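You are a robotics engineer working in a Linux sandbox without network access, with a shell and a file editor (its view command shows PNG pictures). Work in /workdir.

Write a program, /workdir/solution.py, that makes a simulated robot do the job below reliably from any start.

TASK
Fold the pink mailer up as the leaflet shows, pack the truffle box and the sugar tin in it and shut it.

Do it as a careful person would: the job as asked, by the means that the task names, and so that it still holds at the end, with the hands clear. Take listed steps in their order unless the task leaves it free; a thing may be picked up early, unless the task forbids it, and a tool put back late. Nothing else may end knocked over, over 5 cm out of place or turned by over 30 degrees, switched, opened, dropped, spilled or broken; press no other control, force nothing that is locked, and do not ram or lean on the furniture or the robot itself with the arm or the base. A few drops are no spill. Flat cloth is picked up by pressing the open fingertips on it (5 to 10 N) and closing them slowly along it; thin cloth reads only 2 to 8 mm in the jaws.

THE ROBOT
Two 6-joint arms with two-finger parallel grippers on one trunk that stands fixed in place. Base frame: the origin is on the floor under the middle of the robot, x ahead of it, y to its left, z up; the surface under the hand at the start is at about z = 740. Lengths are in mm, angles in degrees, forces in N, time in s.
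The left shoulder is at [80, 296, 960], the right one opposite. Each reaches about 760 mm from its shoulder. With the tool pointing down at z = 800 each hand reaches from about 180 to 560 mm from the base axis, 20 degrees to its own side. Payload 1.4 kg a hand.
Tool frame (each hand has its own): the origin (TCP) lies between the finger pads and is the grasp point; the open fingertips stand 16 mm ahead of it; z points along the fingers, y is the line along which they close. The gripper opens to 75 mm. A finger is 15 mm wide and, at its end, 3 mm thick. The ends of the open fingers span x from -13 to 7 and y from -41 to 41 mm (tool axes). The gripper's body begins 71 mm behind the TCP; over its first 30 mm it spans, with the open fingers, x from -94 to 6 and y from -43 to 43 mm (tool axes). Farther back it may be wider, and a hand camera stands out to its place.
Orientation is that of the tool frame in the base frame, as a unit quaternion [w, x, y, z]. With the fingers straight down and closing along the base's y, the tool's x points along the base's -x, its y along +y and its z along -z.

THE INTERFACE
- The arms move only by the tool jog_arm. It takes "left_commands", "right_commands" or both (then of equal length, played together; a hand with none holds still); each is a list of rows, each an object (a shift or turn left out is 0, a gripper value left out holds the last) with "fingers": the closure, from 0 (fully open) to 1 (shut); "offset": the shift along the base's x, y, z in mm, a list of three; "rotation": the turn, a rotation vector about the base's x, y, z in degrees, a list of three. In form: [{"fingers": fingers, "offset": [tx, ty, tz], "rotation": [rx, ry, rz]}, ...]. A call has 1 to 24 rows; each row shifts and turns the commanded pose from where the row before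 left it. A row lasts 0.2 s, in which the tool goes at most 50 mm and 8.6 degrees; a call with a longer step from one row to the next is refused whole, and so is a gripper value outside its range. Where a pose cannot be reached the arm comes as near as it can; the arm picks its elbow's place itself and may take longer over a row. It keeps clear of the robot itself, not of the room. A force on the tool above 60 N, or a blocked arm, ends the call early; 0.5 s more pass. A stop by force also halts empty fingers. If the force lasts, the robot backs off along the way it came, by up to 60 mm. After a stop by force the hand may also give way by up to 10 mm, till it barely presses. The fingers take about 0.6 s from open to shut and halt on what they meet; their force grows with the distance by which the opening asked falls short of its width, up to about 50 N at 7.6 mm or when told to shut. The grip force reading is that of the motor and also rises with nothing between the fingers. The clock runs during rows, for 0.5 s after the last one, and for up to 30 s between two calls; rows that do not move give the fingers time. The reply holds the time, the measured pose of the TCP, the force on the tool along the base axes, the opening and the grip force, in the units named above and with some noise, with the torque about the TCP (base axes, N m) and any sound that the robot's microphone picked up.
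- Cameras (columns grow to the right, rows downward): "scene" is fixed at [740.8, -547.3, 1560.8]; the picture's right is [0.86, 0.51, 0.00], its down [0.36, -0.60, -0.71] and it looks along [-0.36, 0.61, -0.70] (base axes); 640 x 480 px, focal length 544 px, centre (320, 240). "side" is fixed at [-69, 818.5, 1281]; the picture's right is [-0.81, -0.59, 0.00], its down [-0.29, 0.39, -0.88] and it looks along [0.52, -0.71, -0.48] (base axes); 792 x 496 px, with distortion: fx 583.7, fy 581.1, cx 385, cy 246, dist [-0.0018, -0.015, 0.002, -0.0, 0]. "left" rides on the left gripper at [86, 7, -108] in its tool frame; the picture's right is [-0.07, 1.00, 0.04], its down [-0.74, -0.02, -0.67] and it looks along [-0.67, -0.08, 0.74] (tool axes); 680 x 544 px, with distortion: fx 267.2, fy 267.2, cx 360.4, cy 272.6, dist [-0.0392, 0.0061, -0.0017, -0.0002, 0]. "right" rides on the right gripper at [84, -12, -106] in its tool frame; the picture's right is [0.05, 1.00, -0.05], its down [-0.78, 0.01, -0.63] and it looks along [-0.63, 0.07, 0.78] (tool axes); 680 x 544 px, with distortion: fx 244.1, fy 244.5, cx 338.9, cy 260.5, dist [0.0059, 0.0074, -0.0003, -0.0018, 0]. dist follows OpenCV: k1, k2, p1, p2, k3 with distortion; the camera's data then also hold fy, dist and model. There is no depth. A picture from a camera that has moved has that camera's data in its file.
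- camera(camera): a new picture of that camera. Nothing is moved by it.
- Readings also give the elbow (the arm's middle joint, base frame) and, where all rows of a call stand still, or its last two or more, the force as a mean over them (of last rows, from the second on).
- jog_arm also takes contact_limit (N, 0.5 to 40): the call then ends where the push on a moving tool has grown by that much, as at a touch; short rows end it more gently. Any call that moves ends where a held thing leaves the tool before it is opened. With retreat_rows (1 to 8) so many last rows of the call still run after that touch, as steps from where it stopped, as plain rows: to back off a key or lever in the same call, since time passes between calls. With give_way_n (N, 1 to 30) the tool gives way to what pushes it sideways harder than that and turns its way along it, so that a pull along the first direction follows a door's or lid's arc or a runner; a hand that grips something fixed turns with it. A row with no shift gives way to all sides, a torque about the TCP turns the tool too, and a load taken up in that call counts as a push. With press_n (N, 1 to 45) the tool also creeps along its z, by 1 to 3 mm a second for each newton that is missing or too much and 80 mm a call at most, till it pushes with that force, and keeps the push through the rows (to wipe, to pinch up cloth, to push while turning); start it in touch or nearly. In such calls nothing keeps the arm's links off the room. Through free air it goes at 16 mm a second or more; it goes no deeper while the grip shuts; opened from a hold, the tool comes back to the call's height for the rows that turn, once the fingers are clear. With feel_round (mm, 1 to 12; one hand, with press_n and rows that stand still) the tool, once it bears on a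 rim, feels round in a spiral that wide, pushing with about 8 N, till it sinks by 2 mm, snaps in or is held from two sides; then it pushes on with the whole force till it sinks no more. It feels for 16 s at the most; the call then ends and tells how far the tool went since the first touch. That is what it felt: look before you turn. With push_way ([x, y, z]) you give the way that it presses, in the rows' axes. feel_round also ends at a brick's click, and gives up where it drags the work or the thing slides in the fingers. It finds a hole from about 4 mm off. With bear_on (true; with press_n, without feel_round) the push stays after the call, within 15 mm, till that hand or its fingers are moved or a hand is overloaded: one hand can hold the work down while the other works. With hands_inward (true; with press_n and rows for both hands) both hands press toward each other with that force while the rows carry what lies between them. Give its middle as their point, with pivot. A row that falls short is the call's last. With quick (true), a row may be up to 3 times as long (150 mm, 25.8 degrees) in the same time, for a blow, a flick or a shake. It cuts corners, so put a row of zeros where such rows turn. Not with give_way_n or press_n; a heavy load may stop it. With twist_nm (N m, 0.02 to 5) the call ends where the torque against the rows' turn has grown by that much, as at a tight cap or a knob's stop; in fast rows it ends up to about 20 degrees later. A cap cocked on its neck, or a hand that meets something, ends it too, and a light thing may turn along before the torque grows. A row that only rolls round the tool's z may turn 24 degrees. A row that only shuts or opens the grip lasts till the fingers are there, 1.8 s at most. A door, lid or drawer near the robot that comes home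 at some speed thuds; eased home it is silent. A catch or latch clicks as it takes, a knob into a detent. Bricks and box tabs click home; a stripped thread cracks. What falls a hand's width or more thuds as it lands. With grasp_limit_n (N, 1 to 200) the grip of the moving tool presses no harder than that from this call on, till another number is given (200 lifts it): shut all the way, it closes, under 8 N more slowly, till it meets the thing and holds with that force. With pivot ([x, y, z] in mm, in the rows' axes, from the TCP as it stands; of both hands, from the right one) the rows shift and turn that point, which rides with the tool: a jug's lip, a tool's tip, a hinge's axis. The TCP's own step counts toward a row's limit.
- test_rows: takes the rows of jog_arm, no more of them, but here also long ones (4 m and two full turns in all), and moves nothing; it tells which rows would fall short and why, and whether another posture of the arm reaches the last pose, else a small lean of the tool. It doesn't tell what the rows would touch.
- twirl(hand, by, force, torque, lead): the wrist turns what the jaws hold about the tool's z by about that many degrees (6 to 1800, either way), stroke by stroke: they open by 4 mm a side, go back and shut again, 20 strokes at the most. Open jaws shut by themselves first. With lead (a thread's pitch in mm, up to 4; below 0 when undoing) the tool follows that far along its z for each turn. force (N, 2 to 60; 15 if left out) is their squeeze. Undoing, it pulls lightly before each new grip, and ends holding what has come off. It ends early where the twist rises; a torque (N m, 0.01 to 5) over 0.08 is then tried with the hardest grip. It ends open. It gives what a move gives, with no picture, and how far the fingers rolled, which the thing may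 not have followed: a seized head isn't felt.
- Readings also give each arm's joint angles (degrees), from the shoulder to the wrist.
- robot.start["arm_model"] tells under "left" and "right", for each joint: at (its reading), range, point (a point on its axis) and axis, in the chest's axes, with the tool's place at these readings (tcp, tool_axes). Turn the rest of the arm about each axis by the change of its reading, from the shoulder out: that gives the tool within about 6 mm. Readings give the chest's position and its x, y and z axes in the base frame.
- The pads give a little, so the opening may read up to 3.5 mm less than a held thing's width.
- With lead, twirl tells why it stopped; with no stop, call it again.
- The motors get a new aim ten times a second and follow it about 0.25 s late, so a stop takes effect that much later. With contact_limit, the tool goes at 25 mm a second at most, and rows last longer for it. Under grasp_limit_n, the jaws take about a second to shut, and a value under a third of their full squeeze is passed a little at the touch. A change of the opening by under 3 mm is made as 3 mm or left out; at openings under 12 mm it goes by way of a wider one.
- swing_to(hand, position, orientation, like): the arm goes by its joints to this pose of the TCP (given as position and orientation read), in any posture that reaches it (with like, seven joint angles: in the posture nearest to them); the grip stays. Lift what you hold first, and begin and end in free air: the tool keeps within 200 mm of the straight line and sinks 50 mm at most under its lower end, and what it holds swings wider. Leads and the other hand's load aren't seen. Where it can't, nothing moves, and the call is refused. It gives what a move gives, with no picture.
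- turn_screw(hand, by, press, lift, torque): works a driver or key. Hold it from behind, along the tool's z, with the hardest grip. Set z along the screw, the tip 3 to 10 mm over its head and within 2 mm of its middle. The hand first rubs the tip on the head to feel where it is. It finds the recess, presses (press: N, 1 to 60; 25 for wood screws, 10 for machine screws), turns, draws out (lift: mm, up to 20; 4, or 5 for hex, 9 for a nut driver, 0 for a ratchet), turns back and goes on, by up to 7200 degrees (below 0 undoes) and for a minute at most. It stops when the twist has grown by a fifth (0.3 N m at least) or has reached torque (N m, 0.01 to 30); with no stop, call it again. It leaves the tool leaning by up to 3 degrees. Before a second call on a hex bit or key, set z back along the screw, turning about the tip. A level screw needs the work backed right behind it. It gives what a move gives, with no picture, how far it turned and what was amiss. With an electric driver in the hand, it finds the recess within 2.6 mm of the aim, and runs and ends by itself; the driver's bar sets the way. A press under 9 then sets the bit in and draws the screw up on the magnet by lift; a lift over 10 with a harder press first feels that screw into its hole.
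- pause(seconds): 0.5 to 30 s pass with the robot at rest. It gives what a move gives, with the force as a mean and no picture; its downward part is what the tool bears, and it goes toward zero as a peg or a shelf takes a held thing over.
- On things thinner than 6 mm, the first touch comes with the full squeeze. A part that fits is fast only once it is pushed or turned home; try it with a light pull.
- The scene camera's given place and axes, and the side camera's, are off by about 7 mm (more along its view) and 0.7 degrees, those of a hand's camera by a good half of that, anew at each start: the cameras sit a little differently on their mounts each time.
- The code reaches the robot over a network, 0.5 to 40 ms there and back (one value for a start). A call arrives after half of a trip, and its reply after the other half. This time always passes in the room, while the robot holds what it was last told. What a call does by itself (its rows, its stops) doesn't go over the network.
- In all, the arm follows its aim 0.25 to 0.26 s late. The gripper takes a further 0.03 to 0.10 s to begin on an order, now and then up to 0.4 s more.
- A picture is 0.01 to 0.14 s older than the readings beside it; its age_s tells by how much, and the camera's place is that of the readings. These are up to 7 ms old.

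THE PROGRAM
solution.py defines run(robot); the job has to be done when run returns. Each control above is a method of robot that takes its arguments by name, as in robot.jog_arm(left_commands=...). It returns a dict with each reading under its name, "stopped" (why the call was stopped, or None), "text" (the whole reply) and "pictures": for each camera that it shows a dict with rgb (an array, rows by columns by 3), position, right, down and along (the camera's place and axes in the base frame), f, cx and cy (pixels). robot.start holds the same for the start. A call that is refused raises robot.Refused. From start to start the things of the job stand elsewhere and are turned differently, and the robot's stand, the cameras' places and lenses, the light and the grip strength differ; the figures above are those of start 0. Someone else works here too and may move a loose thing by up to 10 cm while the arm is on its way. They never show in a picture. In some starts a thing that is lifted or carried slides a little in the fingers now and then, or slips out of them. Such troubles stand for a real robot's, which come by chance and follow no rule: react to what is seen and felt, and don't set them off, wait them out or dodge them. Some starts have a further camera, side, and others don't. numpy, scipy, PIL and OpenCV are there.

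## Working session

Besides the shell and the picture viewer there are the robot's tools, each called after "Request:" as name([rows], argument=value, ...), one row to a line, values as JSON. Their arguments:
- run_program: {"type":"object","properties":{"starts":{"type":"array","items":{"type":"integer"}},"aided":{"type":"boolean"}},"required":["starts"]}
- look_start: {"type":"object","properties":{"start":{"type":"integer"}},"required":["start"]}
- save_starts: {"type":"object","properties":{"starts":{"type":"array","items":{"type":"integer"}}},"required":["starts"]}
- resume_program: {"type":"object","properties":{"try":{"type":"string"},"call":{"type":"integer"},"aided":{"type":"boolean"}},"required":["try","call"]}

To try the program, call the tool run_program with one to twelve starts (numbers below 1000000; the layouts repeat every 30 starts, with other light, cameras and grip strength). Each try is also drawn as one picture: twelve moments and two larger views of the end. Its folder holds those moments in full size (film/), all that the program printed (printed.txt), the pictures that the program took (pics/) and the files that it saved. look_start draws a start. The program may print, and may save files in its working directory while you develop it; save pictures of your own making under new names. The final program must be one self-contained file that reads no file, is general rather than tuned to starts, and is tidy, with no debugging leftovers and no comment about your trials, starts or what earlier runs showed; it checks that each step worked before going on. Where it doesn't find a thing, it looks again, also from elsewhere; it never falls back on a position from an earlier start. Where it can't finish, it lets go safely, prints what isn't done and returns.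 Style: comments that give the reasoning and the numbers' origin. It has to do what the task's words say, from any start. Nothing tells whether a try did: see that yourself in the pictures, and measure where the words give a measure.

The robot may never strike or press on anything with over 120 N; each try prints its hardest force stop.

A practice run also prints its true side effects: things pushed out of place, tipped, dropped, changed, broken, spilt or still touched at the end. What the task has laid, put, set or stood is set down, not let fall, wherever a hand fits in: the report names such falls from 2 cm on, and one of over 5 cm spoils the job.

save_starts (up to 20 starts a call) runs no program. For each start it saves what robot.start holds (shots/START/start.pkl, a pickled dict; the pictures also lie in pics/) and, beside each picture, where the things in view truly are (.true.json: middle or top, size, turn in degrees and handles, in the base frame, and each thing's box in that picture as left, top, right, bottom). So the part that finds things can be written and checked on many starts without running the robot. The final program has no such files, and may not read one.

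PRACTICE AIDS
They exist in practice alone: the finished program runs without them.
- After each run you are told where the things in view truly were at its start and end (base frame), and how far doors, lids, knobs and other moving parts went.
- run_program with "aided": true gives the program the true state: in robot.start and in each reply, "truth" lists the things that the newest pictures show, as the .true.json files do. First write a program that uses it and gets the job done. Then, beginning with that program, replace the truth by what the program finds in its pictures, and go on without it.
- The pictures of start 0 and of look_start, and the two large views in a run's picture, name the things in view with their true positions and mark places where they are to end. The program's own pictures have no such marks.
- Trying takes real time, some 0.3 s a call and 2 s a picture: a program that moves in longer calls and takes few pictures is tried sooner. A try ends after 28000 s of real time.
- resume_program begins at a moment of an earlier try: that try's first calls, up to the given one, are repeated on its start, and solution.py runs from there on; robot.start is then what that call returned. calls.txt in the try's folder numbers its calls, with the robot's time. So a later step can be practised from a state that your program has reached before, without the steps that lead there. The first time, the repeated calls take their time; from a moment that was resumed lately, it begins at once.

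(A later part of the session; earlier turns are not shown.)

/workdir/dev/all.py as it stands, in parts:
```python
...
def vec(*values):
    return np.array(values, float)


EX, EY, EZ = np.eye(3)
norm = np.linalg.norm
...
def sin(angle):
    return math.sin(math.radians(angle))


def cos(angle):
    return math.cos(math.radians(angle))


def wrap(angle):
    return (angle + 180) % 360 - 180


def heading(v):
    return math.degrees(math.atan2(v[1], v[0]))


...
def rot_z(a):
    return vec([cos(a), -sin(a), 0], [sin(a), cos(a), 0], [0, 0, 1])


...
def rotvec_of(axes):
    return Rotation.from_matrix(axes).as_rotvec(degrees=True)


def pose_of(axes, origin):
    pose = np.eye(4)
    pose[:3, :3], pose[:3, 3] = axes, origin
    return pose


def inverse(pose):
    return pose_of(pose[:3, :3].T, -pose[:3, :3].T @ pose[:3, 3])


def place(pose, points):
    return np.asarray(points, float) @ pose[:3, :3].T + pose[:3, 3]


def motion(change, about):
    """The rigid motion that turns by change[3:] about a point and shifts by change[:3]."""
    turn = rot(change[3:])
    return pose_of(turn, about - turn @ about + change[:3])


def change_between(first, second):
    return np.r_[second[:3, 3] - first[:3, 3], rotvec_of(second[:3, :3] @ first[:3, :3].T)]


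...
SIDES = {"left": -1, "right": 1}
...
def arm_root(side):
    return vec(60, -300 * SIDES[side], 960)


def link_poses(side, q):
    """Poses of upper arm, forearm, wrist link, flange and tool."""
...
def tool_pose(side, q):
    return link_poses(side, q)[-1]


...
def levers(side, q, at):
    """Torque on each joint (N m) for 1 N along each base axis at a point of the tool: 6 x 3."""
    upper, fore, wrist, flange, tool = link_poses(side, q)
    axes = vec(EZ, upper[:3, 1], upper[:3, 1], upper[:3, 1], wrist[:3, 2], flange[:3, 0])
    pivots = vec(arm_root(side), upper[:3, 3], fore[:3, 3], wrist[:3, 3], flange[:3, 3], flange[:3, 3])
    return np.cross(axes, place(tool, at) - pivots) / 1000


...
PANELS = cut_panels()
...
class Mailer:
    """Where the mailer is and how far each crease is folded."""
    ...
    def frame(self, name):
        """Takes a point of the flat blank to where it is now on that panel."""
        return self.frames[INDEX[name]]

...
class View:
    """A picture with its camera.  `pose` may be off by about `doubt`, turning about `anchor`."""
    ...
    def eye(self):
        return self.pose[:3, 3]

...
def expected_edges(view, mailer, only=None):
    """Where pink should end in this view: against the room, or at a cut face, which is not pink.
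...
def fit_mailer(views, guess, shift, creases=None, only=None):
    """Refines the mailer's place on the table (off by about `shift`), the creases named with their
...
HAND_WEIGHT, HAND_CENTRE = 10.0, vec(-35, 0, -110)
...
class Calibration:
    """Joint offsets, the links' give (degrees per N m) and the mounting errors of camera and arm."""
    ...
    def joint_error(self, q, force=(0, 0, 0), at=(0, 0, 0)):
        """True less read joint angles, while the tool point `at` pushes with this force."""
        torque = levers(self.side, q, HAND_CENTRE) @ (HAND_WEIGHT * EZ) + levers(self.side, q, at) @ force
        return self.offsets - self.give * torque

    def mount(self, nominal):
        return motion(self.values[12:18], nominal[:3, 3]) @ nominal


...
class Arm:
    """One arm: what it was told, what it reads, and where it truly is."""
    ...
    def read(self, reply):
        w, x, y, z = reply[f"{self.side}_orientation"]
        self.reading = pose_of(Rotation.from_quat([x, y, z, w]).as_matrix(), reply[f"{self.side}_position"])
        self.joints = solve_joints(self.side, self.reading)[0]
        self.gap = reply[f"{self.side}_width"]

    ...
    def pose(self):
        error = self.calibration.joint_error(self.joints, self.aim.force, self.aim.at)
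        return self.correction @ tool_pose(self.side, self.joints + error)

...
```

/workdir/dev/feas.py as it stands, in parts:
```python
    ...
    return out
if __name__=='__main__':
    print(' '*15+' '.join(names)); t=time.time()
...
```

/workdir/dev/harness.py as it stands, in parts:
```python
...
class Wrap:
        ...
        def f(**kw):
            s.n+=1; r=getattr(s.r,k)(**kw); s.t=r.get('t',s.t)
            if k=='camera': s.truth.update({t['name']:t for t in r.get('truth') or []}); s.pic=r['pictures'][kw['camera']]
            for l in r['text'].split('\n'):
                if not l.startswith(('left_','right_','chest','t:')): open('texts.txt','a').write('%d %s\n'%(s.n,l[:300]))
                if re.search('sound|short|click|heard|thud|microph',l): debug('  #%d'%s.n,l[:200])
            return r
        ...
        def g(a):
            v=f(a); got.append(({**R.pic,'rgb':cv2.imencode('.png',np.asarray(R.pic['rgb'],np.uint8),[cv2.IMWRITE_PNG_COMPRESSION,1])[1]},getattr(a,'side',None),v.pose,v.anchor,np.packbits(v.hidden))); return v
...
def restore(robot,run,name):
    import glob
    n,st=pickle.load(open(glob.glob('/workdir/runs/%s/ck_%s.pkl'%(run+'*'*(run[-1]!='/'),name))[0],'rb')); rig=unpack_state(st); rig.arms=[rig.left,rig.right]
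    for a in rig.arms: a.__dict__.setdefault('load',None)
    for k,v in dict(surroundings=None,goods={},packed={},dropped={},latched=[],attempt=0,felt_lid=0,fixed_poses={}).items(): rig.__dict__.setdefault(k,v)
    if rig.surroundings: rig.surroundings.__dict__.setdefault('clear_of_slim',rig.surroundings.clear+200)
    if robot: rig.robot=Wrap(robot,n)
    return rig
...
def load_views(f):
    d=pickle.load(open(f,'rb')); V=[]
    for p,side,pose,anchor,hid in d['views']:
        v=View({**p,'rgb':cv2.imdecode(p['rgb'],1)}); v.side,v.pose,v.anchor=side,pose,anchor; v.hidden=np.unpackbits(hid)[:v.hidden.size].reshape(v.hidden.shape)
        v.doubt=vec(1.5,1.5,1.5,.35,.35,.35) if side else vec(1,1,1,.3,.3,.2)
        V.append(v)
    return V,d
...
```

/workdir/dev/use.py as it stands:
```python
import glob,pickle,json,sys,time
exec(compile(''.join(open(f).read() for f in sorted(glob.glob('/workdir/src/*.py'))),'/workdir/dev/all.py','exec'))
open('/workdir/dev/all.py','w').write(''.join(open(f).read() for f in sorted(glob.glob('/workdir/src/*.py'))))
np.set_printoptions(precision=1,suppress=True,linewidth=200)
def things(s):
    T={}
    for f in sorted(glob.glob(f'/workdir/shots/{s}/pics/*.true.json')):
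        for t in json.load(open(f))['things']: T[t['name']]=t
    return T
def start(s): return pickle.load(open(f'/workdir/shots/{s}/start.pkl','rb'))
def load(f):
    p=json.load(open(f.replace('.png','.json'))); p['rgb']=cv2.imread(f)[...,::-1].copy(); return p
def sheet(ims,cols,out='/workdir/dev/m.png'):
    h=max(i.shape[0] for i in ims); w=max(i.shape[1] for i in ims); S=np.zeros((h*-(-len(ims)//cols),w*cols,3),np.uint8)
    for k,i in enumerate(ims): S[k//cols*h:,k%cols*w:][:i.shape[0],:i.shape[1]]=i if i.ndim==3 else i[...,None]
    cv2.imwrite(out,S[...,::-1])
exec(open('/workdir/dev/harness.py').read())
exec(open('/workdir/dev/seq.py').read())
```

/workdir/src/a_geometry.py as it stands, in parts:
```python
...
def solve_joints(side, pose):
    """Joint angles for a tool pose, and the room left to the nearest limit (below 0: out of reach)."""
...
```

View /workdir/dev/m.png

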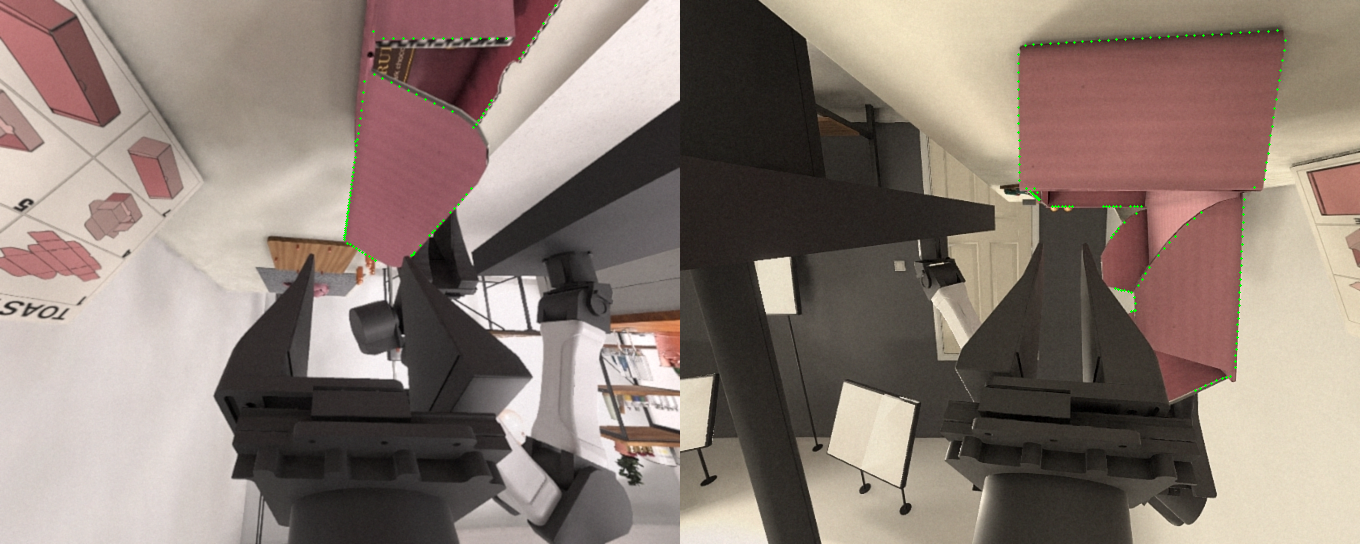

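```bash
cd /workdir/dev; cat > t1.py <<'E'
from use import *
LO=['lid','tuck flap','left lid wing','right lid wing']
for d in sorted(glob.glob('/workdir/runs/11[2-7]*/log.txt')):
  for part in open(d).read().split('== ')[1:]:
    if not part.startswith('tuck in') or 'hold l' not in part: continue
    n=re.search(r'#(\d+) look',part)[1]; f=d[:-7]+'look%s.pkl'%n
    rows=re.findall(r'r \[(\S+) (\S+) (\S+?) ?\] err.*\n.*TRUE \[(\d+),.* l=(-?\d+) tf=(\d+)',part); out=[]
    x0=int(re.search(r'TRUE \[(\d+)',part)[1])
    for x,y,z,X,l,tf in [map(float,r) for r in rows]:
        if not 90<tf<135 or not -10<l<58: continue
        M=Mailer(np.eye(4),{'back wall':91,'lid':l,'tuck flap':tf}); p=place(inverse(M.frame('tuck flap')),(x,y-(X-x0),z)); out.append('%.0f:%.0f'%(l,p[2]+1.5))
    res=[]
    for cr in ({},dict.fromkeys(LO,4)):
        V,D=load_views(f); g=[v.pose for v in V]; M,s=fit_mailer(V,Mailer(D['pose'],D['angles']),4,cr)
        C=V[0].pose@inverse(g[0]); P=place(D['pose'],(10,-40,100)); res.append(place(inverse(M.pose)@C,P)-(10,-40,100))
    T=D['truth']; print(f[14:-4],' '.join(out[-5:]),'|',res[0],res[1]-res[0],'%.2f'%s,[round(M.angles[k]-T.get('pink mailer '+k,{}).get('now',np.nan),0) for k in LO])
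E
python t1.py | sed 's/np.float64//g'
```

```text
112_start0/look512 11:0 18:-0 25:0 36:-0 51:1 | [-3.7  0.4 -1.4] [ 0.6 -0.2 -0.3] 0.86 [(-0.0), (1.0), (-8.0), (0.0)]
112_start10/look565 12:-0 18:-1 28:-1 37:-1 54:-1 | [-2.  -0.9 -0.6] [ 0.3 -0.1 -0. ] 0.90 [(1.0), (1.0), (2.0), (1.0)]
112_start11/look555 10:-5 15:-7 26:-8 37:-10 56:-10 | [-0.9 -6.7 -1.6] [-0.8  0.2  0.8] 0.82 [(-0.0), (2.0), (1.0), (-0.0)]
112_start2/look530 9:1 11:1 13:-0 19:-0 36:-1 | [-1.4 -0.5 -0.7] [ 0.5 -0.3 -0.3] 0.91 [(0.0), (1.0), (0.0), (0.0)]
112_start8/look610 8:7 9:24 16:29 23:31 32:32 | [-1.7 -0.5 -1.4] [-0.1 -0.3 -0.4] 0.90 [(2.0), (1.0), (2.0), (0.0)]
112_start8/look670 16:3 17:2 26:-1 38:-1 50:-0 | [-1.5  0.6 -0.2] [-0.1 -0.1  0.3] 0.80 [(1.0), (-1.0), (1.0), (0.0)]
113_start12/look546 13:-2 15:-3 21:-4 33:-5 55:-4 | [-0.1 -2.6 -1.8] [1.  0.4 0.5] 0.63 [(1.0), (0.0), (1.0), (0.0)]
113_start14/look516 11:1 17:1 27:2 44:2 53:2 | [-1.3  1.2 -0.8] [ 0.2 -0.7 -0.8] 0.78 [(2.0), (1.0), (1.0), (1.0)]
114_start8/look502 19:-1 25:-0 36:0 45:1 55:1 | [-2.7 -0.6 -1.7] [1.  0.6 0.5] 0.77 [(2.0), (1.0), (1.0), (0.0)]
116_start8/look502  | [-1.4 -0.7 -2.3] [0.5 0.5 0.5] 0.74 [(2.0), (1.0), (1.0), (0.0)]
117_start17/look521 16:-1 18:-2 32:-1 43:-2 52:-1 | [-1.4 -3.4 -1.1] [ 0.2  0.  -0.2] 0.77 [(1.0), (2.0), (-3.0), (-0.0)]
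117_start18/look509 12:0 15:-0 18:-2 24:-2 52:0 | [-0.7  0.7 -0.1] [ 0.  -0.1 -0.1] 0.77 [(2.0), (1.0), (2.0), (2.0)]
117_start20/look520 15:-1 20:-1 33:-1 45:-0 54:-1 | [ 0.5 -0.7 -1.6] [ 0.1 -0.2 -0.6] 0.71 [(1.0), (1.0), (1.0), (-0.0)]
117_start23/look519 16:3 24:2 30:3 49:4 57:4 | [-1.6  2.9 -1.1] [ 0.6 -0.3 -0.3] 0.76 [(1.0), (1.0), (1.0), (-0.0)]
117_start24/look503 12:0 16:1 24:0 30:1 50:1 | [-2.3 -2.   0. ] [ 0.8 -0.4 -0.2] 0.84 [(1.0), (2.0), (2.0), (0.0)]
117_start25/look523 15:7 17:6 31:8 38:9 51:9 | [-0.8  7.2 -2.9] [1.2 0.  0.1] 0.84 [(2.0), (0.0), (-4.0), (-0.0)]
117_start25/look571  | [3.5 0.3 2.8] [-3.   1.7 -1.9] 0.84 [(2.0), (-0.0), (-5.0), (1.0)]
117_start25/look607 57:5 57:5 | [ 0.1  0.5 -0.6] [-1.1 -0.6  1.5] 0.86 [(1.0), (1.0), (-5.0), (1.0)]
```

```bash
cd /workdir; cat src/d_calibration.py; sed -n 1,40p src/g_survey.py; grep -n "^def " src/a_geometry.py | cut -c1-90 | tr '\n' ';'; sed -n '/^def levers/,/^def /p' src/a_geometry.py
```

```text
# ------------------------------------------------------------------------------------------------
# Calibration.  The joints read some degrees off and the cameras sit some millimetres off, anew at
# each start.  The flat blank is a known pattern, so pictures of it from several postures give both.
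# ------------------------------------------------------------------------------------------------

HAND_WEIGHT, HAND_CENTRE = 10.0, vec(-35, 0, -110)
TIP_CORNER = vec(6.5, 1.7, 15.7)  # The fingertip's corner that the camera sees; y from the finger's inner face.


class Calibration:
    """Joint offsets, the links' give (degrees per N m) and the mounting errors of camera and arm."""

    USUAL = np.r_[np.zeros(6), 0.05, 0.05, 0.1, 0.8, 0.8, 0.8, np.zeros(12)]
    SPREAD = np.r_[[2.5] * 6, 0.02, 0.04, 0.04, 0.2, 0.2, 0.2, 3, 3, 3, 0.4, 0.4, 0.4, 5, 4, 3, 0.6, 0.6, 0.1]

    def __init__(self, side, values=USUAL):
        self.side, self.values = side, values
        self.offsets, self.give = values[:6], values[6:12]
        self.root = motion(values[18:], arm_root(side))

    def joint_error(self, q, force=(0, 0, 0), at=(0, 0, 0)):
        """True less read joint angles, while the tool point `at` pushes with this force."""
        torque = levers(self.side, q, HAND_CENTRE) @ (HAND_WEIGHT * EZ) + levers(self.side, q, at) @ force
        return self.offsets - self.give * torque

    def mount(self, nominal):
        return motion(self.values[12:18], nominal[:3, 3]) @ nominal


def tip_corners(gap):
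    return vec(TIP_CORNER + gap / 2 * EY, (TIP_CORNER + gap / 2 * EY) * vec(1, -1, 1))


def fingertip_directions(views):
    """Where the two fingertips are seen, in camera axes.  They are what stays dark in all of a hand's pictures."""
    view, zoom, half = views[0], 4, 32
    brightness = np.percentile([v.rgb[..., 0] for v in views], 75, axis=0).astype(np.float32)
    tool = view.pose @ inverse(view.mount)
    found = []
    for corner in tip_corners(view.gap):
        tip, shaft = view.pixels(place(tool, [corner, corner + vec(-5, 2 * np.sign(corner[1]), -15)]))
        patch = cv2.resize(cv2.getRectSubPix(brightness, (2 * half + 1,) * 2, tuple(tip)), None, fx=zoom, fy=zoom)
        labels = cv2.connectedComponents((patch < np.percentile(patch, [2, 70]).mean()).astype(np.uint8))[1]
        finger = np.argwhere(labels == np.bincount(labels[labels > 0]).argmax())[:, ::-1]
        reach = finger @ unit(tip - shaft)
        found.append(tip + (finger[reach > reach.max() - 2].mean(0) + 0.5) / zoom - 0.5 - half)
    return (view.rays(found) @ view.pose[:3, :3])[:, :2]


def calibrate(views, touches, blank):
    """From hand views fitted to the blank at the pose `blank`: both arms' calibrations, the blank's true
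    pose and the median miss at the tool."""
    by_side = {side: [view for view in views if view.side == side] for side in SIDES}
    tips = {side: fingertip_directions(own) for side, own in by_side.items() if len(own) > 3}

    def unpack(x):
        arms = {side: Calibration(side, values) for side, values in zip(SIDES, np.split(x[4:], 2))}
        return arms, motion(vec(*x[:3], 0, 0, x[3]), blank[:3, 3]) @ blank

    def misses(arms, true_blank):
        return np.array([change_between(
            arms[v.side].root @ tool_pose(v.side, v.joints + arms[v.side].joint_error(v.joints)),
            true_blank @ inverse(blank) @ v.pose @ inverse(arms[v.side].mount(v.mount))) for v in views])

    def residuals(x):
        arms, true_blank = unpack(x)
        # What no model explains is the joints' play: about 1 mm and 0.3 degrees at the tool.
        parts = [(misses(arms, true_blank) / vec(1, 1, 1, 0.3, 0.3, 0.3)).ravel()]
        for side, arm in arms.items():
            parts.append((arm.values - arm.USUAL) / arm.SPREAD)
            if side in tips:
                view = by_side[side][0]
                seen = place(inverse(arm.mount(view.mount)), tip_corners(view.gap))
                parts.append((seen[:, :2] / seen[:, 2:] - tips[side]).ravel() * view.focal[0])
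        for view in touches:
            tool = inverse(blank) @ view.pose @ inverse(arms[view.side].mount(view.mount))
            parts.append((place(tool, TIP_CORNER * vec(1, 0, 1))[2:] - HALF_CARD) / 0.25)
        return np.concatenate(parts)

    arms, true_blank = unpack(least_squares(residuals, np.r_[np.zeros(4), Calibration.USUAL, Calibration.USUAL],
                                            loss="soft_l1", f_scale=2, x_scale="jac", max_nfev=50).x)
    return arms, true_blank, np.median(norm(misses(arms, true_blank)[:, :3], axis=1))


# ------------------------------------------------------------------------------------------------
# Looking round.
# ------------------------------------------------------------------------------------------------

CAMERA_PLACE = vec(86, 0, -108)
CLEAR_SIGHT = unit((-0.45, 0, 0.89))  # the middle of what the hand does not hide from its camera


def sighting(target, axes, distance, gap=OPEN):
    """The aim from which the hand's camera sees a point from this far."""
    return Aim(target - distance * axes @ CLEAR_SIGHT + axes @ (TIP - CAMERA_PLACE), axes, gap)


def calibration_aims(rig, arm, count=9):
    """Postures that show the blank and differ as much as they can, in a short round."""
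    target = rig.mailer.point(0, 50, 0)
    homeward = heading(arm_root(arm.side) - target)
    choices = [sighting(target, tool_axes(homeward + turn, lean), distance) for turn in range(-100, 101, 25)
               for lean in itertools.product((-35, -15, 5, 25), (-35, -12, 12, 35)) for distance in (290, 370)]
    choices = [aim for aim in choices if aim.point[2] > rig.table + 120 and 260 < aim.point[0] < 540
               and rig.room(arm, aim, rig.other(arm).aim) > 20]
    joints = vec(arm.joints, *(arm.joints_for(aim)[0] for aim in choices))
    apart, picked = cdist(*[joints * vec(3, 2, 1.5, 1, 1.2, 0.6)] * 2), [0]
    for _ in range(min(count, len(choices))):
        picked.append(int(apart[picked].min(0).argmax()))
    tour = [picked.pop(0)]
    while picked:
        tour.append(picked.pop(int(np.abs(joints[picked] - joints[tour[-1]]).max(1).argmin())))
    return [choices[i - 1] for i in tour[1:]]


def adopt_calibration(rig, views, touches=()):
    calibrations, blank, miss = calibrate(views, touches, rig.mailer.pose)
    debug("calibrated", len(views), miss)
    if miss > 2.8:  # twice what the joints' play explains
        raise Trouble("the pictures of the blank do not agree")
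    for view in (*views, *touches):
        view.pose = blank @ inverse(rig.mailer.pose) @ view.pose
    rig.mailer = Mailer(blank)
    for arm in rig.arms:
23:def vec(*values):;31:def unit(v):;35:def sin(angle):;39:def cos(angle):;43:def wrap(angle):;47:def heading(v):;51:def rot_x(a):;55:def rot_y(a):;59:def rot_z(a):;63:def rot(rotvec):;67:def rotvec_of(axes):;71:def pose_of(axes, origin):;77:def inverse(pose):;81:def place(pose, points):;85:def motion(change, about):;91:def change_between(first, second):;95:def steps(first, last, size):;113:def arm_root(side):;117:def link_poses(side, q):;127:def tool_pose(side, q):;131:def solve_joints(side, pose):;149:def levers(side, q, at):;def levers(side, q, at):
    """Torque on each joint (N m) for 1 N along each base axis at a point of the tool: 6 x 3."""
    upper, fore, wrist, flange, tool = link_poses(side, q)
    axes = vec(EZ, upper[:3, 1], upper[:3, 1], upper[:3, 1], wrist[:3, 2], flange[:3, 0])
    pivots = vec(arm_root(side), upper[:3, 3], fore[:3, 3], wrist[:3, 3], flange[:3, 3], flange[:3, 3])
    return np.cross(axes, place(tool, at) - pivots) / 1000
```

```bash
cd /workdir/dev; cat > t2.py <<'E'
from use import *
for d in sorted(glob.glob('/workdir/runs/11[2-7]*/log.txt')):
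  for part in open(d).read().split('== ')[1:]:
    if not part.startswith('tuck in') or 'hold l' not in part: continue
    n=re.search(r'#(\d+) look',part)[1]; f=d[:-7]+'look%s.pkl'%n
    V,D=load_views(f); g=[v.pose for v in V]
    for v in V: v.doubt=vec(1.5,1.5,1.5,2,2,2)
    M,s=fit_mailer(V,Mailer(D['pose'],D['angles']),2,dict.fromkeys(['lid','tuck flap','left lid wing','right lid wing'],3))
    C=V[0].pose@inverse(g[0]); P=place(D['pose'],(10,-40,100))
    print(f[14:-4],place(inverse(M.pose)@C,P)-(10,-40,100),'%.2f'%s,*[M.axes.T@rotvec_of((v.pose@inverse(q))[:3,:3]) for v,q in zip(V,g)])
E
python t2.py
```

```text
112_start0/look512 [-4.5  0.  -1.7] 0.89 [-0.   0.8 -0.4] [ 0.3  0.4 -0.2]
112_start10/look565 [-1.8 -0.9 -0.5] 0.89 [-0.7  0.1 -0.3] [-0.4  0.5 -0.5]
112_start11/look555 [-2.1 -5.8  0.2] 0.87 [-1.4  0.4  0.1] [-0.8  0.8 -0.1]
112_start2/look530 [-1.5 -0.9 -1.1] 0.91 [-0.3  0.5  0.1] [ 0.2  0.7 -0. ]
112_start8/look610 [-1.7 -0.7 -1.5] 0.91 [-0.2  0.2 -0.4] [-0.4  0.6 -0.6]
112_start8/look670 [-1.7  0.6  0.2] 0.80 [-0.2  0.4 -0.5] [-0.2  0.7 -0.4]
113_start12/look546 [ 1.9 -1.8 -0.9] 0.62 [-0.2 -0.4  0.4] [-0.2  0.   0.4]
113_start14/look516 [-1.5  0.6 -1.5] 0.78 [-0.   0.2 -0.3] [-0.1  0.3 -0.1]
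114_start8/look502 [-2.2 -0.2 -1.4] 0.76 [-0.   0.3 -0.3] [-0.1  0.4 -0.3]
116_start8/look502 [-1.4 -0.3 -2.1] 0.77 [ 0.1  0.3 -0.2] [-0.   0.3 -0.1]
117_start17/look521 [-1.1 -3.  -0.9] 0.76 [-0.6 -0.2  0.4] [-0.2 -0.2  0.6]
117_start18/look509 [-2.2  0.3 -0.5] 0.77 [ 0.1  0.8 -0.1] [ 0.1 -0.  -0.1]
117_start20/look520 [ 0.2 -1.1 -2.6] 0.71 [-0.2  0.1  0. ] [0.4 0.2 0.1]
117_start23/look519 [-0.8  2.4 -1.6] 0.78 [ 0.3 -0.1 -0.2] [-0.1  0.3 -0.3]
117_start24/look503 [-2.5 -2.3 -0.2] 0.85 [-0.3  0.5 -0.2] [-0.1  0.3  0.3]
117_start25/look523 [-1.5  6.5 -3.5] 0.80 [ 0.9  0.5 -0.6] [ 0.2  0.2 -0. ]
117_start25/look571 [0.3 1.4 0.8] 0.85 [ 0.6  0.3 -0.1] [-0.2 -0.2  0.4]
117_start25/look607 [-1.2 -0.4  1. ] 0.86 [0.1 0.2 0.1] [-0.3 -0.3  0.2]
```

```bash
cd /workdir/dev; cat > t2.py <<'E'
from use import *
for d in sorted(glob.glob('/workdir/runs/11[2-7]*/log.txt')):
  for part in open(d).read().split('== ')[1:]:
    if not part.startswith('tuck in') or 'hold l' not in part: continue
    n=re.search(r'#(\d+) look',part)[1]; f=d[:-7]+'look%s.pkl'%n
    V,D=load_views(f); g=[v.pose for v in V]
    M,s=fit_mailer(V,Mailer(D['pose'],D['angles']),4)
    C=V[0].pose@inverse(g[0]); P=place(D['pose'],(10,-40,100))
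    calls=[l.split() for l in open(d[:-7]+'calls.txt')]; T={int(c[0]):float(c[1]) for c in calls if c[0].isdigit()}; n=int(n)
    print(f[14:-4],place(inverse(M.pose)@C,P)-(10,-40,100),[v.pic.get('age_s') for v in V],np.diff([T.get(k,0) for k in range(n-5,n+1)]))
E
python t2.py; grep -vE "picture|camera" ../runs/117_start25/texts.txt | sed -E 's/^[0-9]+ //; s/[0-9.]+/N/g' | cut -c1-150 | sort | uniq -c | sort -rn | head -8
```

```text
112_start0/look512 [-3.7  0.4 -1.4] [0.016, 0.019] [3.5 5.8 5.  0.  0. ]
112_start10/look565 [-2.  -0.9 -0.6] [0.034, 0.02] [3.1 5.7 1.5 0.  0. ]
112_start11/look555 [-0.9 -6.7 -1.6] [0.028, 0.036] [3.1 5.7 1.3 0.  0.1]
112_start2/look530 [-1.4 -0.5 -0.7] [0.021, 0.019] [3.2 5.7 1.  0.  0.1]
112_start8/look610 [-1.7 -0.5 -1.4] [0.04, 0.013] [ 0.  11.5  3.1  0.   0.1]
112_start8/look670 [-1.5  0.6 -0.2] [0.018, 0.024] [ 0.1 11.1  3.4  0.   0. ]
113_start12/look546 [-0.1 -2.6 -1.8] [0.027, 0.042] [3.  6.2 1.7 0.  0.1]
113_start14/look516 [-1.3  1.2 -0.8] [0.016, 0.027] [3.  5.8 1.7 0.1 0.1]
114_start8/look502 [-2.7 -0.6 -1.7] [0.045, 0.018] [3.  5.7 1.  0.  0. ]
116_start8/look502 [-1.4 -0.7 -2.3] [0.03, 0.026] [2.9 5.6 0.9 0.  0.1]
117_start17/look521 [-1.4 -3.4 -1.1] [0.028, 0.04] [3.6 5.6 1.3 0.  0.1]
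117_start18/look509 [-0.7  0.7 -0.1] [0.134, 0.107] [3.2 5.7 1.3 0.  0.1]
117_start20/look520 [ 0.5 -0.7 -1.6] [0.027, 0.034] [2.9 5.8 1.5 0.  0.1]
117_start23/look519 [-1.6  2.9 -1.1] [0.049, 0.038] [2.9 5.8 1.4 0.  0.1]
117_start24/look503 [-2.3 -2.   0. ] [0.02, 0.033] [2.9 5.8 1.4 0.  0. ]
117_start25/look523 [-0.8  7.2 -2.9] [0.047, 0.043] [3.7 5.8 1.  0.  0.1]
117_start25/look571 [3.5 0.3 2.8] [0.049, 0.035] [5.8 5.5 2.5 0.  0.1]
117_start25/look607 [ 0.1  0.5 -0.6] [0.044, 0.03] [5.3 5.1 2.9 0.  0.1]
    246 taken
    244 right joints allow a turn about the tool's z of: [N, -N]
    239 left joints allow a turn about the tool's z of: [N, -N]
      2 heard: click, click
      1 left joints allow a turn about the tool's z of: [N, N]
```

```bash
cd /workdir/dev; cat > t2.py <<'E'
from use import *
for d in sorted(glob.glob('/workdir/runs/11[2347]*/log.txt')):
    t=open(d).read(); rig=restore(None,d.split('/')[-2]+'/','cal'); np.set_printoptions(precision=2)
    print(d[14:-8],re.findall(r'calibrated \d+ (\d\.\d\d)',t)[-1],rig.right.calibration.give,rig.right.calibration.offsets)
E
python t2.py
```

```text
112_start0 1.18 [0.05 0.08 0.09 0.62 0.75 0.81] [ 1.84 -0.63  0.4  -0.36 -1.46 -1.92]
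112_start10 1.15 [0.05 0.07 0.1  0.65 0.73 0.81] [ 1.35 -0.46  0.3   0.57 -1.   -1.73]
112_start11 1.34 [0.05 0.08 0.09 0.46 0.71 0.81] [-3.43  1.4  -0.03  4.63  1.62 -2.09]
112_start12 1.30 [0.05 0.05 0.09 0.64 0.81 0.8 ] [-1.41 -0.52  0.32  1.78 -0.6  -0.65]
112_start2 1.19 [0.05 0.07 0.1  0.62 0.74 0.8 ] [ 1.2   0.29 -0.26 -2.65 -0.37 -3.3 ]
112_start8 1.20 [0.05 0.07 0.09 0.53 0.75 0.8 ] [ 2.19  0.54 -0.4  -1.92 -1.32 -0.84]
113_start12 1.22 [0.05 0.05 0.09 0.62 0.82 0.8 ] [-1.4  -0.4   0.27  1.78 -0.59 -0.58]
113_start14 1.34 [0.05 0.09 0.09 0.53 0.74 0.8 ] [ 0.3   0.37 -0.57 -2.2   0.06 -2.81]
113_start15 1.29 [0.05 0.06 0.1  0.7  0.75 0.81] [ 0.31  0.16 -0.02  1.57 -1.22  2.52]
113_start8 1.45 [0.05 0.06 0.1  0.56 0.77 0.8 ] [ 2.21  0.63 -0.56 -1.86 -1.35 -0.87]
114_start15 1.29 [0.05 0.06 0.1  0.73 0.78 0.81] [ 0.32  0.35 -0.22  1.54 -1.24  2.48]
114_start8 1.36 [0.05 0.07 0.09 0.5  0.75 0.8 ] [ 2.14  0.48 -0.39 -1.86 -1.35 -0.9 ]
117_start17 1.04 [0.05 0.07 0.09 0.67 0.76 0.8 ] [-0.3   0.2   0.48  1.37  1.08 -4.43]
117_start18 1.09 [0.05 0.07 0.1  0.6  0.78 0.8 ] [ 1.61  0.02  0.08  0.18 -0.6   2.22]
117_start20 1.49 [0.05 0.06 0.09 0.67 0.81 0.79] [ 0.95  0.08  0.57 -2.47 -0.39 -4.97]
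117_start23 1.34 [0.05 0.07 0.09 0.59 0.78 0.8 ] [ 2.03  0.82 -0.37 -4.06 -1.67  0.77]
117_start24 1.36 [0.05 0.07 0.1  0.65 0.77 0.81] [ 1.25  0.82 -0.8  -0.7  -0.48 -1.04]
117_start25 1.54 [0.05 0.1  0.09 0.66 0.8  0.81] [ 2.56  0.6  -0.16 -6.14 -0.6   3.  ]
```

```bash
cd /workdir; sed -n 100,148p src/a_geometry.py; cd dev; cat > t2.py <<'E'
from use import *
for run,n in (('112_start11',555),('117_start25',523),('117_start23',519),('117_start17',521),('112_start0',512)):
    rig=restore(None,run+'/','ftf' if '117' in run or run[-2:]=='t0' else 'ftf1'); arm=rig.right; M=rig.mailer
    V,D=load_views(f'/workdir/runs/{run}/look{n}.pkl'); v=V[0]; rep=View(v.pic).pose
    s=start(int(run.split('start')[1])); A=Arm('right',s); mount=inverse(A.reading)@View(s['pictures']['right']).pose
    q,r=solve_joints('right',rep@inverse(mount)); print(run,q,'%.1f'%r,q+arm.calibration.joint_error(q))
print([j['range'] for j in s['arm_model']['right']['joints']] if 'joints' in s['arm_model']['right'] else s['arm_model']['right'].keys())
E
python t2.py
```

```text
# ------------------------------------------------------------------------------------------------
# The arm's chain.  Link lengths and ranges are those of robot.start["arm_model"], written with one
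# sign convention for both arms; the ranges are 2 degrees short of the stops.
# ------------------------------------------------------------------------------------------------

SIDES = {"left": -1, "right": 1}
JOINT_LOW = vec(-148, -88, 2, -88, -88, -118)
JOINT_HIGH = vec(148, 118, 175, 88, 88, 118)
UPPER_ARM, FOREARM, WRIST_LINK = 264.0, vec(245, 0, 60), 74.0
TCP_FROM_WRIST = vec(166.3, 0, -44)
TOOL_IN_FLANGE = vec([0, 0, 1], [0, 1, 0], [-1, 0, 0])


def arm_root(side):
    return vec(60, -300 * SIDES[side], 960)


def link_poses(side, q):
    """Poses of upper arm, forearm, wrist link, flange and tool."""
    axes = rot_z(q[0])
    upper = pose_of(axes @ rot_y(q[1]), arm_root(side) + 20 * axes[:, 0])
    fore = upper @ pose_of(rot_y(q[2] - 90), UPPER_ARM * EZ)
    wrist = fore @ pose_of(rot_y(q[3]), FOREARM)
    flange = wrist @ pose_of(rot_z(q[4]) @ rot_x(q[5]), WRIST_LINK * EX)
    return upper, fore, wrist, flange, flange @ pose_of(TOOL_IN_FLANGE, TCP_FROM_WRIST)


def tool_pose(side, q):
    return link_poses(side, q)[-1]


def solve_joints(side, pose):
    """Joint angles for a tool pose, and the room left to the nearest limit (below 0: out of reach)."""
    flange = pose[:3, :3] @ TOOL_IN_FLANGE.T
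    wrist = pose[:3, 3] - flange @ TCP_FROM_WRIST - arm_root(side)
    swing = heading(wrist)
    local = rot_z(-swing) @ flange
    pitch = math.atan2(-local[2, 0], local[0, 0])
    out = math.hypot(wrist[0], wrist[1]) - 20 - WRIST_LINK * math.cos(pitch)
    up = wrist[2] + WRIST_LINK * math.sin(pitch)
    fore, span = math.hypot(FOREARM[0], FOREARM[2]), math.hypot(out, up)
    bend = math.acos(max(-1, min(1, (span ** 2 - UPPER_ARM ** 2 - fore ** 2) / (2 * UPPER_ARM * fore))))
    shoulder = math.atan2(out, up) - math.atan2(fore * math.sin(bend), UPPER_ARM + fore * math.cos(bend))
    elbow = bend + math.atan2(FOREARM[2], FOREARM[0])
    q = np.degrees([math.radians(swing), shoulder, elbow, pitch - shoulder - elbow + math.pi / 2,
                    math.asin(max(-1, min(1, local[1, 0]))), math.atan2(-local[1, 2], local[1, 1])])
    return q, min((q - JOINT_LOW).min(), (JOINT_HIGH - q).min(), (UPPER_ARM + fore - span) / 2)


112_start11 [ 34.2  42.6  43.   72.1  24.3 -52.4] 8.4 [ 30.7  44.3  43.3  76.9  25.8 -54.5]
117_start25 [ 26.3  45.5  40.   78.7  33.5 -57.3] 6.7 [ 28.8  46.6  40.1  72.8  32.7 -54.3]
117_start23 [ 23.5  46.7  37.7  84.7  28.5 -60.2] 3.3 [ 25.6  47.8  37.6  80.7  26.6 -59.5]
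117_start17 [ 25.5  49.1  30.6  83.8  26.2 -55.8] 2.8 [ 25.2  49.6  31.3  85.3  27.2 -60.3]
112_start0 [ 30.   42.3  46.5  74.2  26.3 -50.9] 10.5 [ 31.8  42.   47.2  74.   24.7 -52.9]
dict_keys(['at', 'range', 'point', 'axis', 'slides', 'tcp', 'tool_axes'])
```

```bash
cd /workdir/dev; cat > tp.py <<'E'
from use import *
for run in sys.argv[1:]:
    rig=restore(None,run+'/','cal'); s=start(int(run.split('start')[1])); mounts={k:inverse(Arm(k,s).reading)@View(s['pictures'][k]).pose for k in SIDES}
    L=[load_views(f) [1]|{'f':f} for f in sorted(glob.glob(f'/workdir/runs/{run}/look*.pkl'))]; L=[D for D in L if 'pink mailer' in D['truth']]
    dy=np.median([wrap(D['truth']['pink mailer']['yaw']-heading(D['out'][0][:,0])) for D in L]); out=[]
    for D in L:
        V=load_views(D['f'])[0]; T=D['truth']; A=D['out'][1]|{p.name:T['pink mailer '+p.name]['now'] for p in PANELS[1:] if 'pink mailer '+p.name in T}
        M=Mailer(D['out'][0],A); P=pose_of(rot_z(heading(M.axes[:,0])+dy),T['pink mailer']['centre'])
        for v in V:
            if not v.side: continue
            g=v.pose; v.doubt=vec(5,5,5,1.5,1.5,1.5); fit_mailer([v],M,.01); sh=fit_mailer([v],M,.01)[1]; n=len(expected_edges(v,M)[0])
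            q=solve_joints(v.side,View(v.pic).pose@inverse(mounts[v.side]))[0]; m=inverse(getattr(rig,v.side).calibration.mount(mounts[v.side]))
            if sh>.7 and n>70: out.append(dict(side=v.side,q=q,true=P@inverse(M.pose)@v.pose@m,miss=change_between(g@m,v.pose@m),f=D['f'][-7:-4],n=n))
    pickle.dump(out,open(f'tp_{run}.pkl','wb')); print(run,len(out),dy)
E
python tp.py 117_start25 & python tp.py 112_start11; wait; cat > t2.py <<'E'
from use import *
for o in pickle.load(open('tp_117_start25.pkl','rb'))[::1]:
    if o['side']=='right' and int(o['f'])%2: print(o['f'],np.round(o['q']).astype(int),solve_joints('right',o['true'])[0]-o['q'],change_between(tool_pose('right',o['q']),o['true'])[:3])
E
python t2.py | sed -E 's/ +/ /g'
```

```text
112_start11 85 2.565806232383835
117_start25 94 -2.4636713533862746
085 [ 19 62 51 54 17 -31] [ 0.1 -4.1 7.9 -9.1 -1. 3.2] [8. 3. 2.3]
103 [17 46 78 48 2 16] [ 0.6 -5.1 8.4 -8.8 -0.8 3.3] [0.5 4.7 3.1]
107 [17 51 72 50 2 15] [ 0.5 -4.9 8.4 -9.1 -1. 3.4] [2.9 4.2 2.7]
135 [ 24 40 102 7 19 -26] [ 1.3 -4.3 6.7 -8.3 -1.7 3.6] [-5.1 6.8 12.7]
169 [17 40 90 33 5 18] [ 0.6 -4.9 7.4 -8. -1. 3.4] [-1.1 4.3 7.6]
185 [ 42 23 131 -5 20 -27] [ 2.6 -3.2 3.9 -6.7 -2.6 4.8] [-5.8 12.2 12.1]
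219 [ 32 16 123 15 22 -52] [ 2. -4.6 5. -6.7 -2.1 4.5] [-5.4 7.8 11.9]
339 [23 54 57 65 -3 22] [ 0.4 -4.4 7.8 -8.6 -0.8 3.5] [ 6.2 6.5 -0. ]
457 [ 41 37 84 51 -12 40] [ 1.7 -3.9 6.2 -7.5 -1.1 4.6] [-2.8 13.4 1.8]
463 [ 2 33 88 58 57 -83] [ 0.6 -5.4 7.6 -8.3 -1.3 3.5] [-6.4 1.4 2.1]
499 [ 24 18 123 19 40 -56] [ 2.5 -4.9 6. -8.2 -2.6 4.6] [-6.6 7.8 7.2]
523 [ 26 46 40 79 33 -57] [ 0.9 -4.9 9.1 -10. -1.5 4. ] [5.5 8.5 1.6]
571 [ 37 26 91 48 23 -47] [ 1.3 -3. 3.5 -5.7 -0.7 4.5] [-1.4 10.9 7.8]
607 [ 35 32 82 54 26 -55] [ 1.6 -3.2 4.1 -6.1 -1. 4.7] [-2.9 11.7 6.8]
```

```bash
cd /workdir/dev; cat > t2.py <<'E'
from use import *
def axes_of(side,q):
    u,f,w,fl,t=link_poses(side,q); return vec(EZ,u[:3,1],u[:3,1],u[:3,1],w[:3,2],fl[:3,0])
SP=dict(off=[3]*6,give=[.02,.04,.04,.2,.2,.2],root=[15,15,10,.6,.6,1],tool=[3,3,3,3,3,3],world=[3,3,3],pure=[3]*6,gain=[.03]*6,sin=[2]*12,play=[.3]*6,yaw=[1],cam=[1,1,1,.2,.2,.2],len=[5]*9)
def model(side,q,P):
    tq=levers(side,q,HAND_CENTRE)@(HAND_WEIGHT*EZ); g=lambda k,n=6:P.get(k,np.zeros(n))
    e=g('off')-(Calibration.USUAL[6:12]+g('give'))*tq+g('gain')*(q-(20*SIDES[side],40,90,40,0,0))-g('play')*np.tanh(tq/.1)+g('sin',12)[:6]*np.sin(np.radians(q))+g('sin',12)[6:]*np.cos(np.radians(q))
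    T=motion(g('root'),arm_root(side))@tool_pose(side,q+e)@motion(g('tool')+g('cam'),np.zeros(3))
    if 'len' in P: T[:3,3]+=sum(l[:3,:3]@d for l,d in zip(link_poses(side,q),P['len'].reshape(3,3)))
    return motion(np.r_[0,0,0,g('world',3)+g('pure')@axes_of(side,q)],T[:3,3])@T
def fit(O,side,keys,show=0):
    sp=np.concatenate([SP[k] for k in keys]); cut=np.cumsum([len(SP[k]) for k in keys])[:-1]; un=lambda x:dict(zip(keys,np.split(x*sp,cut)))
    ms=lambda x:np.array([change_between(model(side,o['q'],un(x)),o['true']) for o in O])
    x=least_squares(lambda x:np.r_[(ms(x)/(1,1,1,.3,.3,.3)).ravel(),x],np.zeros(len(sp)),loss='soft_l1',f_scale=2,max_nfev=8).x; m=ms(x)
    if show: print('   ',*['%s %s'%kv for kv in un(x).items()])
    return '%.2f/%.2f'%(norm(m[:,:3],axis=1).mean(),norm(m[:,3:],axis=1).mean())
if __name__=='__main__':
  D={r:pickle.load(open(f'tp_{r}.pkl','rb')) for r in('117_start25','112_start11')}
  print('now',['%.2f'%np.mean([norm(o['miss'][:3]) for o in D[r] if o['side']==s]) for r in D for s in SIDES])
  for keys in sys.argv[1:]:
    print(keys,[fit([o for o in D[r] if o['side']==s],s,keys.rstrip('!').split(','),'!' in keys) for r in D for s in SIDES])
E
python t2.py off,give,cam off,give,cam,root! off,give,tool off,give,cam,world & python t2.py off,give,cam,pure off,give,cam,gain off,give,cam,sin off,give,cam,len; wait
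```

```text
now ['1.64', '2.82', '2.10', '2.52']
off,give,cam ['2.43/0.42', '6.81/0.59', '3.05/0.46', '6.79/0.73']
    off [ 0.5  0.   0.8  0.9 -2.6 -1.7] give [-0.   0.1  0.  -0.6 -0.   0. ] cam [ 0.2 -0.1  0.2  0.1  0.  -0. ] root [ 7.5  4.5 -0.2  0.2 -1.1  0.1]
    off [-0.5 -0.4  0.1 -5.7 -0.6  2.3] give [ 0.  0. -0. -0.  0. -0.] cam [-0.2 -0.   0.  -0.  -0.   0. ] root [-22.6   0.1   3.1  -0.1   0.   -0.1]
    off [-0.1  0.3 -0.2 -2.9  2.2 -1.7] give [ 0.   0.  -0.  -0.2  0.   0. ] cam [-0.9  0.3  1.1  0.2  0.1 -0. ] root [-13.5  -4.1   1.1   0.   -0.8  -0. ]
    off [-0.5  1.2 -0.8  5.3  1.8 -1.8] give [ 0.   0.  -0.  -0.2 -0.1 -0. ] cam [-0.3 -0.2  1.1 -0.1 -0.1 -0. ] root [19.5 -1.8 -4.6 -0.2 -1.3 -0. ]
off,give,cam,root! ['1.43/0.32', '4.11/0.45', '1.32/0.31', '2.76/0.39']
off,give,tool ['2.42/0.42', '6.79/0.70', '3.08/0.46', '6.43/0.66']
off,give,cam,world ['2.40/0.38', '6.15/0.47', '2.61/0.34', '6.38/0.52']
now ['1.64', '2.82', '2.10', '2.52']
off,give,cam,pure ['2.39/0.38', '6.57/0.43', '2.56/0.32', '5.80/0.54']
off,give,cam,gain ['2.19/0.41', '5.90/1.47', '2.35/0.48', '4.16/0.84']
off,give,cam,sin ['2.15/0.41', '3.56/0.85', '2.41/0.51', '3.81/0.82']
off,give,cam,len ['2.32/0.37', '5.47/0.44', '2.43/0.34', '6.17/0.55']
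```

```bash
cd /workdir/dev; sed -i 's/max_nfev=8/max_nfev=40/; s/root=\[15,15,10,.6,.6,1\]/root=[25,25,15,.6,.6,1],shift=[25,25,15]/; s/len=\[5\]\*9/len=[20]*9/; s/^    if .len. in P:/    T[:3,3]+=g("shift",3)\n&/' t2.py; python t2.py off,give,cam,root off,give,cam,shift! off,give,cam,shift,play! > o1.txt & python t2.py off,give,cam,len off,give,cam,shift,sin off,give,cam,shift,gain; wait; cat o1.txt
```

```text
now ['1.64', '2.82', '2.10', '2.52']
off,give,cam,len ['2.32/0.37', '4.93/0.41', '2.43/0.34', '5.30/0.50']
off,give,cam,shift,sin ['1.76/0.36', '2.60/0.39', '1.33/0.30', '2.87/0.46']
off,give,cam,shift,gain ['1.77/0.36', '2.65/0.39', '1.40/0.31', '3.16/0.45']
now ['1.64', '2.82', '2.10', '2.52']
off,give,cam,root ['1.43/0.32', '2.62/0.40', '1.32/0.31', '2.70/0.36']
    off [ 0.8 -1.   0.8  1.  -1.9 -1.3] give [-0.   0.1  0.  -0.4 -0.2  0. ] cam [ 0.3 -0.8  0.5  0.1 -0.   0. ] shift [7.5 3.4 0.1]
    off [-0.3 -0.3  0.8 -6.7 -0.8  2.5] give [ 0.   0.   0.  -0.4  0.1 -0. ] cam [-0.8 -0.1  0.5 -0.2  0.1  0. ] shift [-21.8   1.7   7.9]
    off [-0.1 -0.5 -0.1 -3.   2.5 -1.6] give [-0.   0.  -0.  -0.2 -0.1 -0. ] cam [-0.7 -0.   1.6  0.3  0.1 -0. ] shift [-13.   -4.3   2.2]
    off [-0.7 -0.7 -0.5  5.6  1.  -2.1] give [ 0.   0.1  0.  -0.4 -0.4 -0. ] cam [-0.3  0.6  1.7 -0.3 -0.2 -0. ] shift [20.6 -0.5 -4.9]
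off,give,cam,shift! ['1.78/0.37', '2.68/0.40', '1.46/0.33', '3.28/0.47']
    off [ 0.8 -0.9  0.8  1.  -1.9 -1.3] give [-0.   0.1  0.  -0.4 -0.1  0. ] cam [ 0.3 -0.8  0.3  0.1  0.   0. ] shift [ 7.4  3.4 -0.1] play [ 0.  -0.   0.   0.  -0.1  0.2]
    off [-0.3 -0.2  0.9 -6.8 -0.7  2.4] give [ 0.   0.   0.  -0.7 -0.  -0. ] cam [-1.  -0.1  0.8 -0.1 -0.   0. ] shift [-21.6   2.    8.6] play [ 0.  -0.   0.   0.2  0.2 -0. ]
    off [-0.1 -0.4 -0.1 -3.   2.6 -1.6] give [-0.   0.  -0.  -0.2 -0.  -0. ] cam [-0.6 -0.   1.3  0.3  0.2 -0. ] shift [-13.2  -4.2   2. ] play [ 0.  -0.  -0.  -0.  -0.2 -0. ]
    off [-0.6 -0.6 -0.6  5.6  1.  -2.1] give [-0.   0.1  0.  -0.4 -0.2 -0. ] cam [-0.3  0.5  1.4 -0.3 -0.2 -0. ] shift [20.3 -0.8 -5.4] play [-0.  -0.  -0.  -0.  -0.2 -0.4]
off,give,cam,shift,play! ['1.79/0.36', '2.60/0.40', '1.44/0.33', '3.30/0.45']
```

```bash
cd /workdir/dev; cat > t3.py <<'E'
from t2 import *
for r in('117_start25','112_start11'):
    O=[o for o in pickle.load(open(f'tp_{r}.pkl','rb')) if o['side']=='right']; side='right'; keys='off,give,cam,root'.split(',')
    sp=np.concatenate([SP[k] for k in keys]); cut=np.cumsum([len(SP[k]) for k in keys])[:-1]; un=lambda x:dict(zip(keys,np.split(x*sp,cut)))
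    ms=lambda x:np.array([change_between(model(side,o['q'],un(x)),o['true']) for o in O])
    x=least_squares(lambda x:np.r_[(ms(x)/(1,1,1,.3,.3,.3)).ravel(),x],np.zeros(len(sp)),loss='soft_l1',f_scale=2,max_nfev=40).x
    print(r,*['%s %s'%kv for kv in un(x).items()])
    for o,m in zip(O,ms(x)):
        if norm(m[:3])>3.3: print(o['f'],np.round(o['q']).astype(int),m,o['miss'][:3])
E
python t3.py | sed -E 's/ +/ /g'
```

```text
117_start25 off [-0.3 -0.6 0.9 -6.7 -0.6 2.5] give [-0. 0. 0. -0.5 0. -0. ] cam [-0.7 -0.2 0.5 -0.1 0.1 0. ] root [-21.6 1.9 7.9 -0.3 0.2 -0. ]
074 [ 13 73 31 53 26 -34] [13.7 -2.5 -4.6 0.1 0.4 -0.4] [13.6 -4.5 -4. ]
085 [ 19 62 51 54 17 -31] [ 7.7 -2.3 -1.9 0.1 0.1 -0.3] [ 5.4 -1.4 -1.4]
258 [25 53 59 82 5 25] [ 3.4 0.5 -1.6 -0.2 -0.3 0.1] [ 3.2 0. -0.9]
339 [23 54 57 65 -3 22] [ 4. -1.5 -0.4 -0. 0.2 -0.2] [ 3.2 -2.1 -0.1]
444 [ 40 36 82 54 -12 39] [-3.3 0.4 -0.8 -0. -0.2 -0.1] [-1.8 -0.2 1. ]
463 [ 2 33 88 58 57 -83] [-2.3 3. -0.3 0. 0.1 0.3] [-2.2 2.5 1. ]
523 [ 26 46 40 79 33 -57] [ 5. -0.5 -4.3 -0.1 0.2 -0.3] [ 4.9 0.3 -2.5]
566 [ 36 20 81 71 3 -10] [ 2.7 -1.6 4.4 0.1 1.8 0.2] [ 5.4 -1.6 5.4]
602 [ 36 21 79 72 3 -10] [ 1.9 0.1 5.8 -0.2 1.7 0.2] [ 4.3 -0.7 6.9]
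638 [ 35 26 72 74 3 -10] [-4.2 1.4 2.2 -0.7 0. -0.3] [-2.5 0.7 3.4]
112_start11 off [-0.5 1. -0.7 5.6 1.7 -1.8] give [-0. 0.1 0. -0.5 -0. -0. ] cam [-0.5 -0. 1.1 -0.2 -0.2 -0. ] root [19.9 -1.4 -5.6 -0.1 -1.5 -0.1]
081 [ 22 73 28 53 29 -43] [-15.8 0.3 -4.5 -0. 0.7 0.3] [-7.9 0.6 -3.7]
093 [ 11 68 37 54 16 -30] [-14.1 5. -5.1 -0.1 0.4 0.6] [-6.4 3.2 -3.4]
372 [ 40 14 120 6 -25 33] [-0.5 3.5 0.2 -0.1 0.1 -0. ] [1.2 2.5 0.5]
502 [ 22 40 45 73 42 -61] [-5.8 3.2 -3.8 0.4 0.1 0.7] [-5.3 5.8 -2.9]
555 [ 34 43 43 72 24 -52] [-2.6 0.7 -2.3 0.2 0.2 0.2] [-2.7 1.4 -2.2]
600 [39 17 83 61 1 -7] [ 1.7 3.4 2.7 -0.7 0.2 -0.1] [0.3 3.2 2.8]
```

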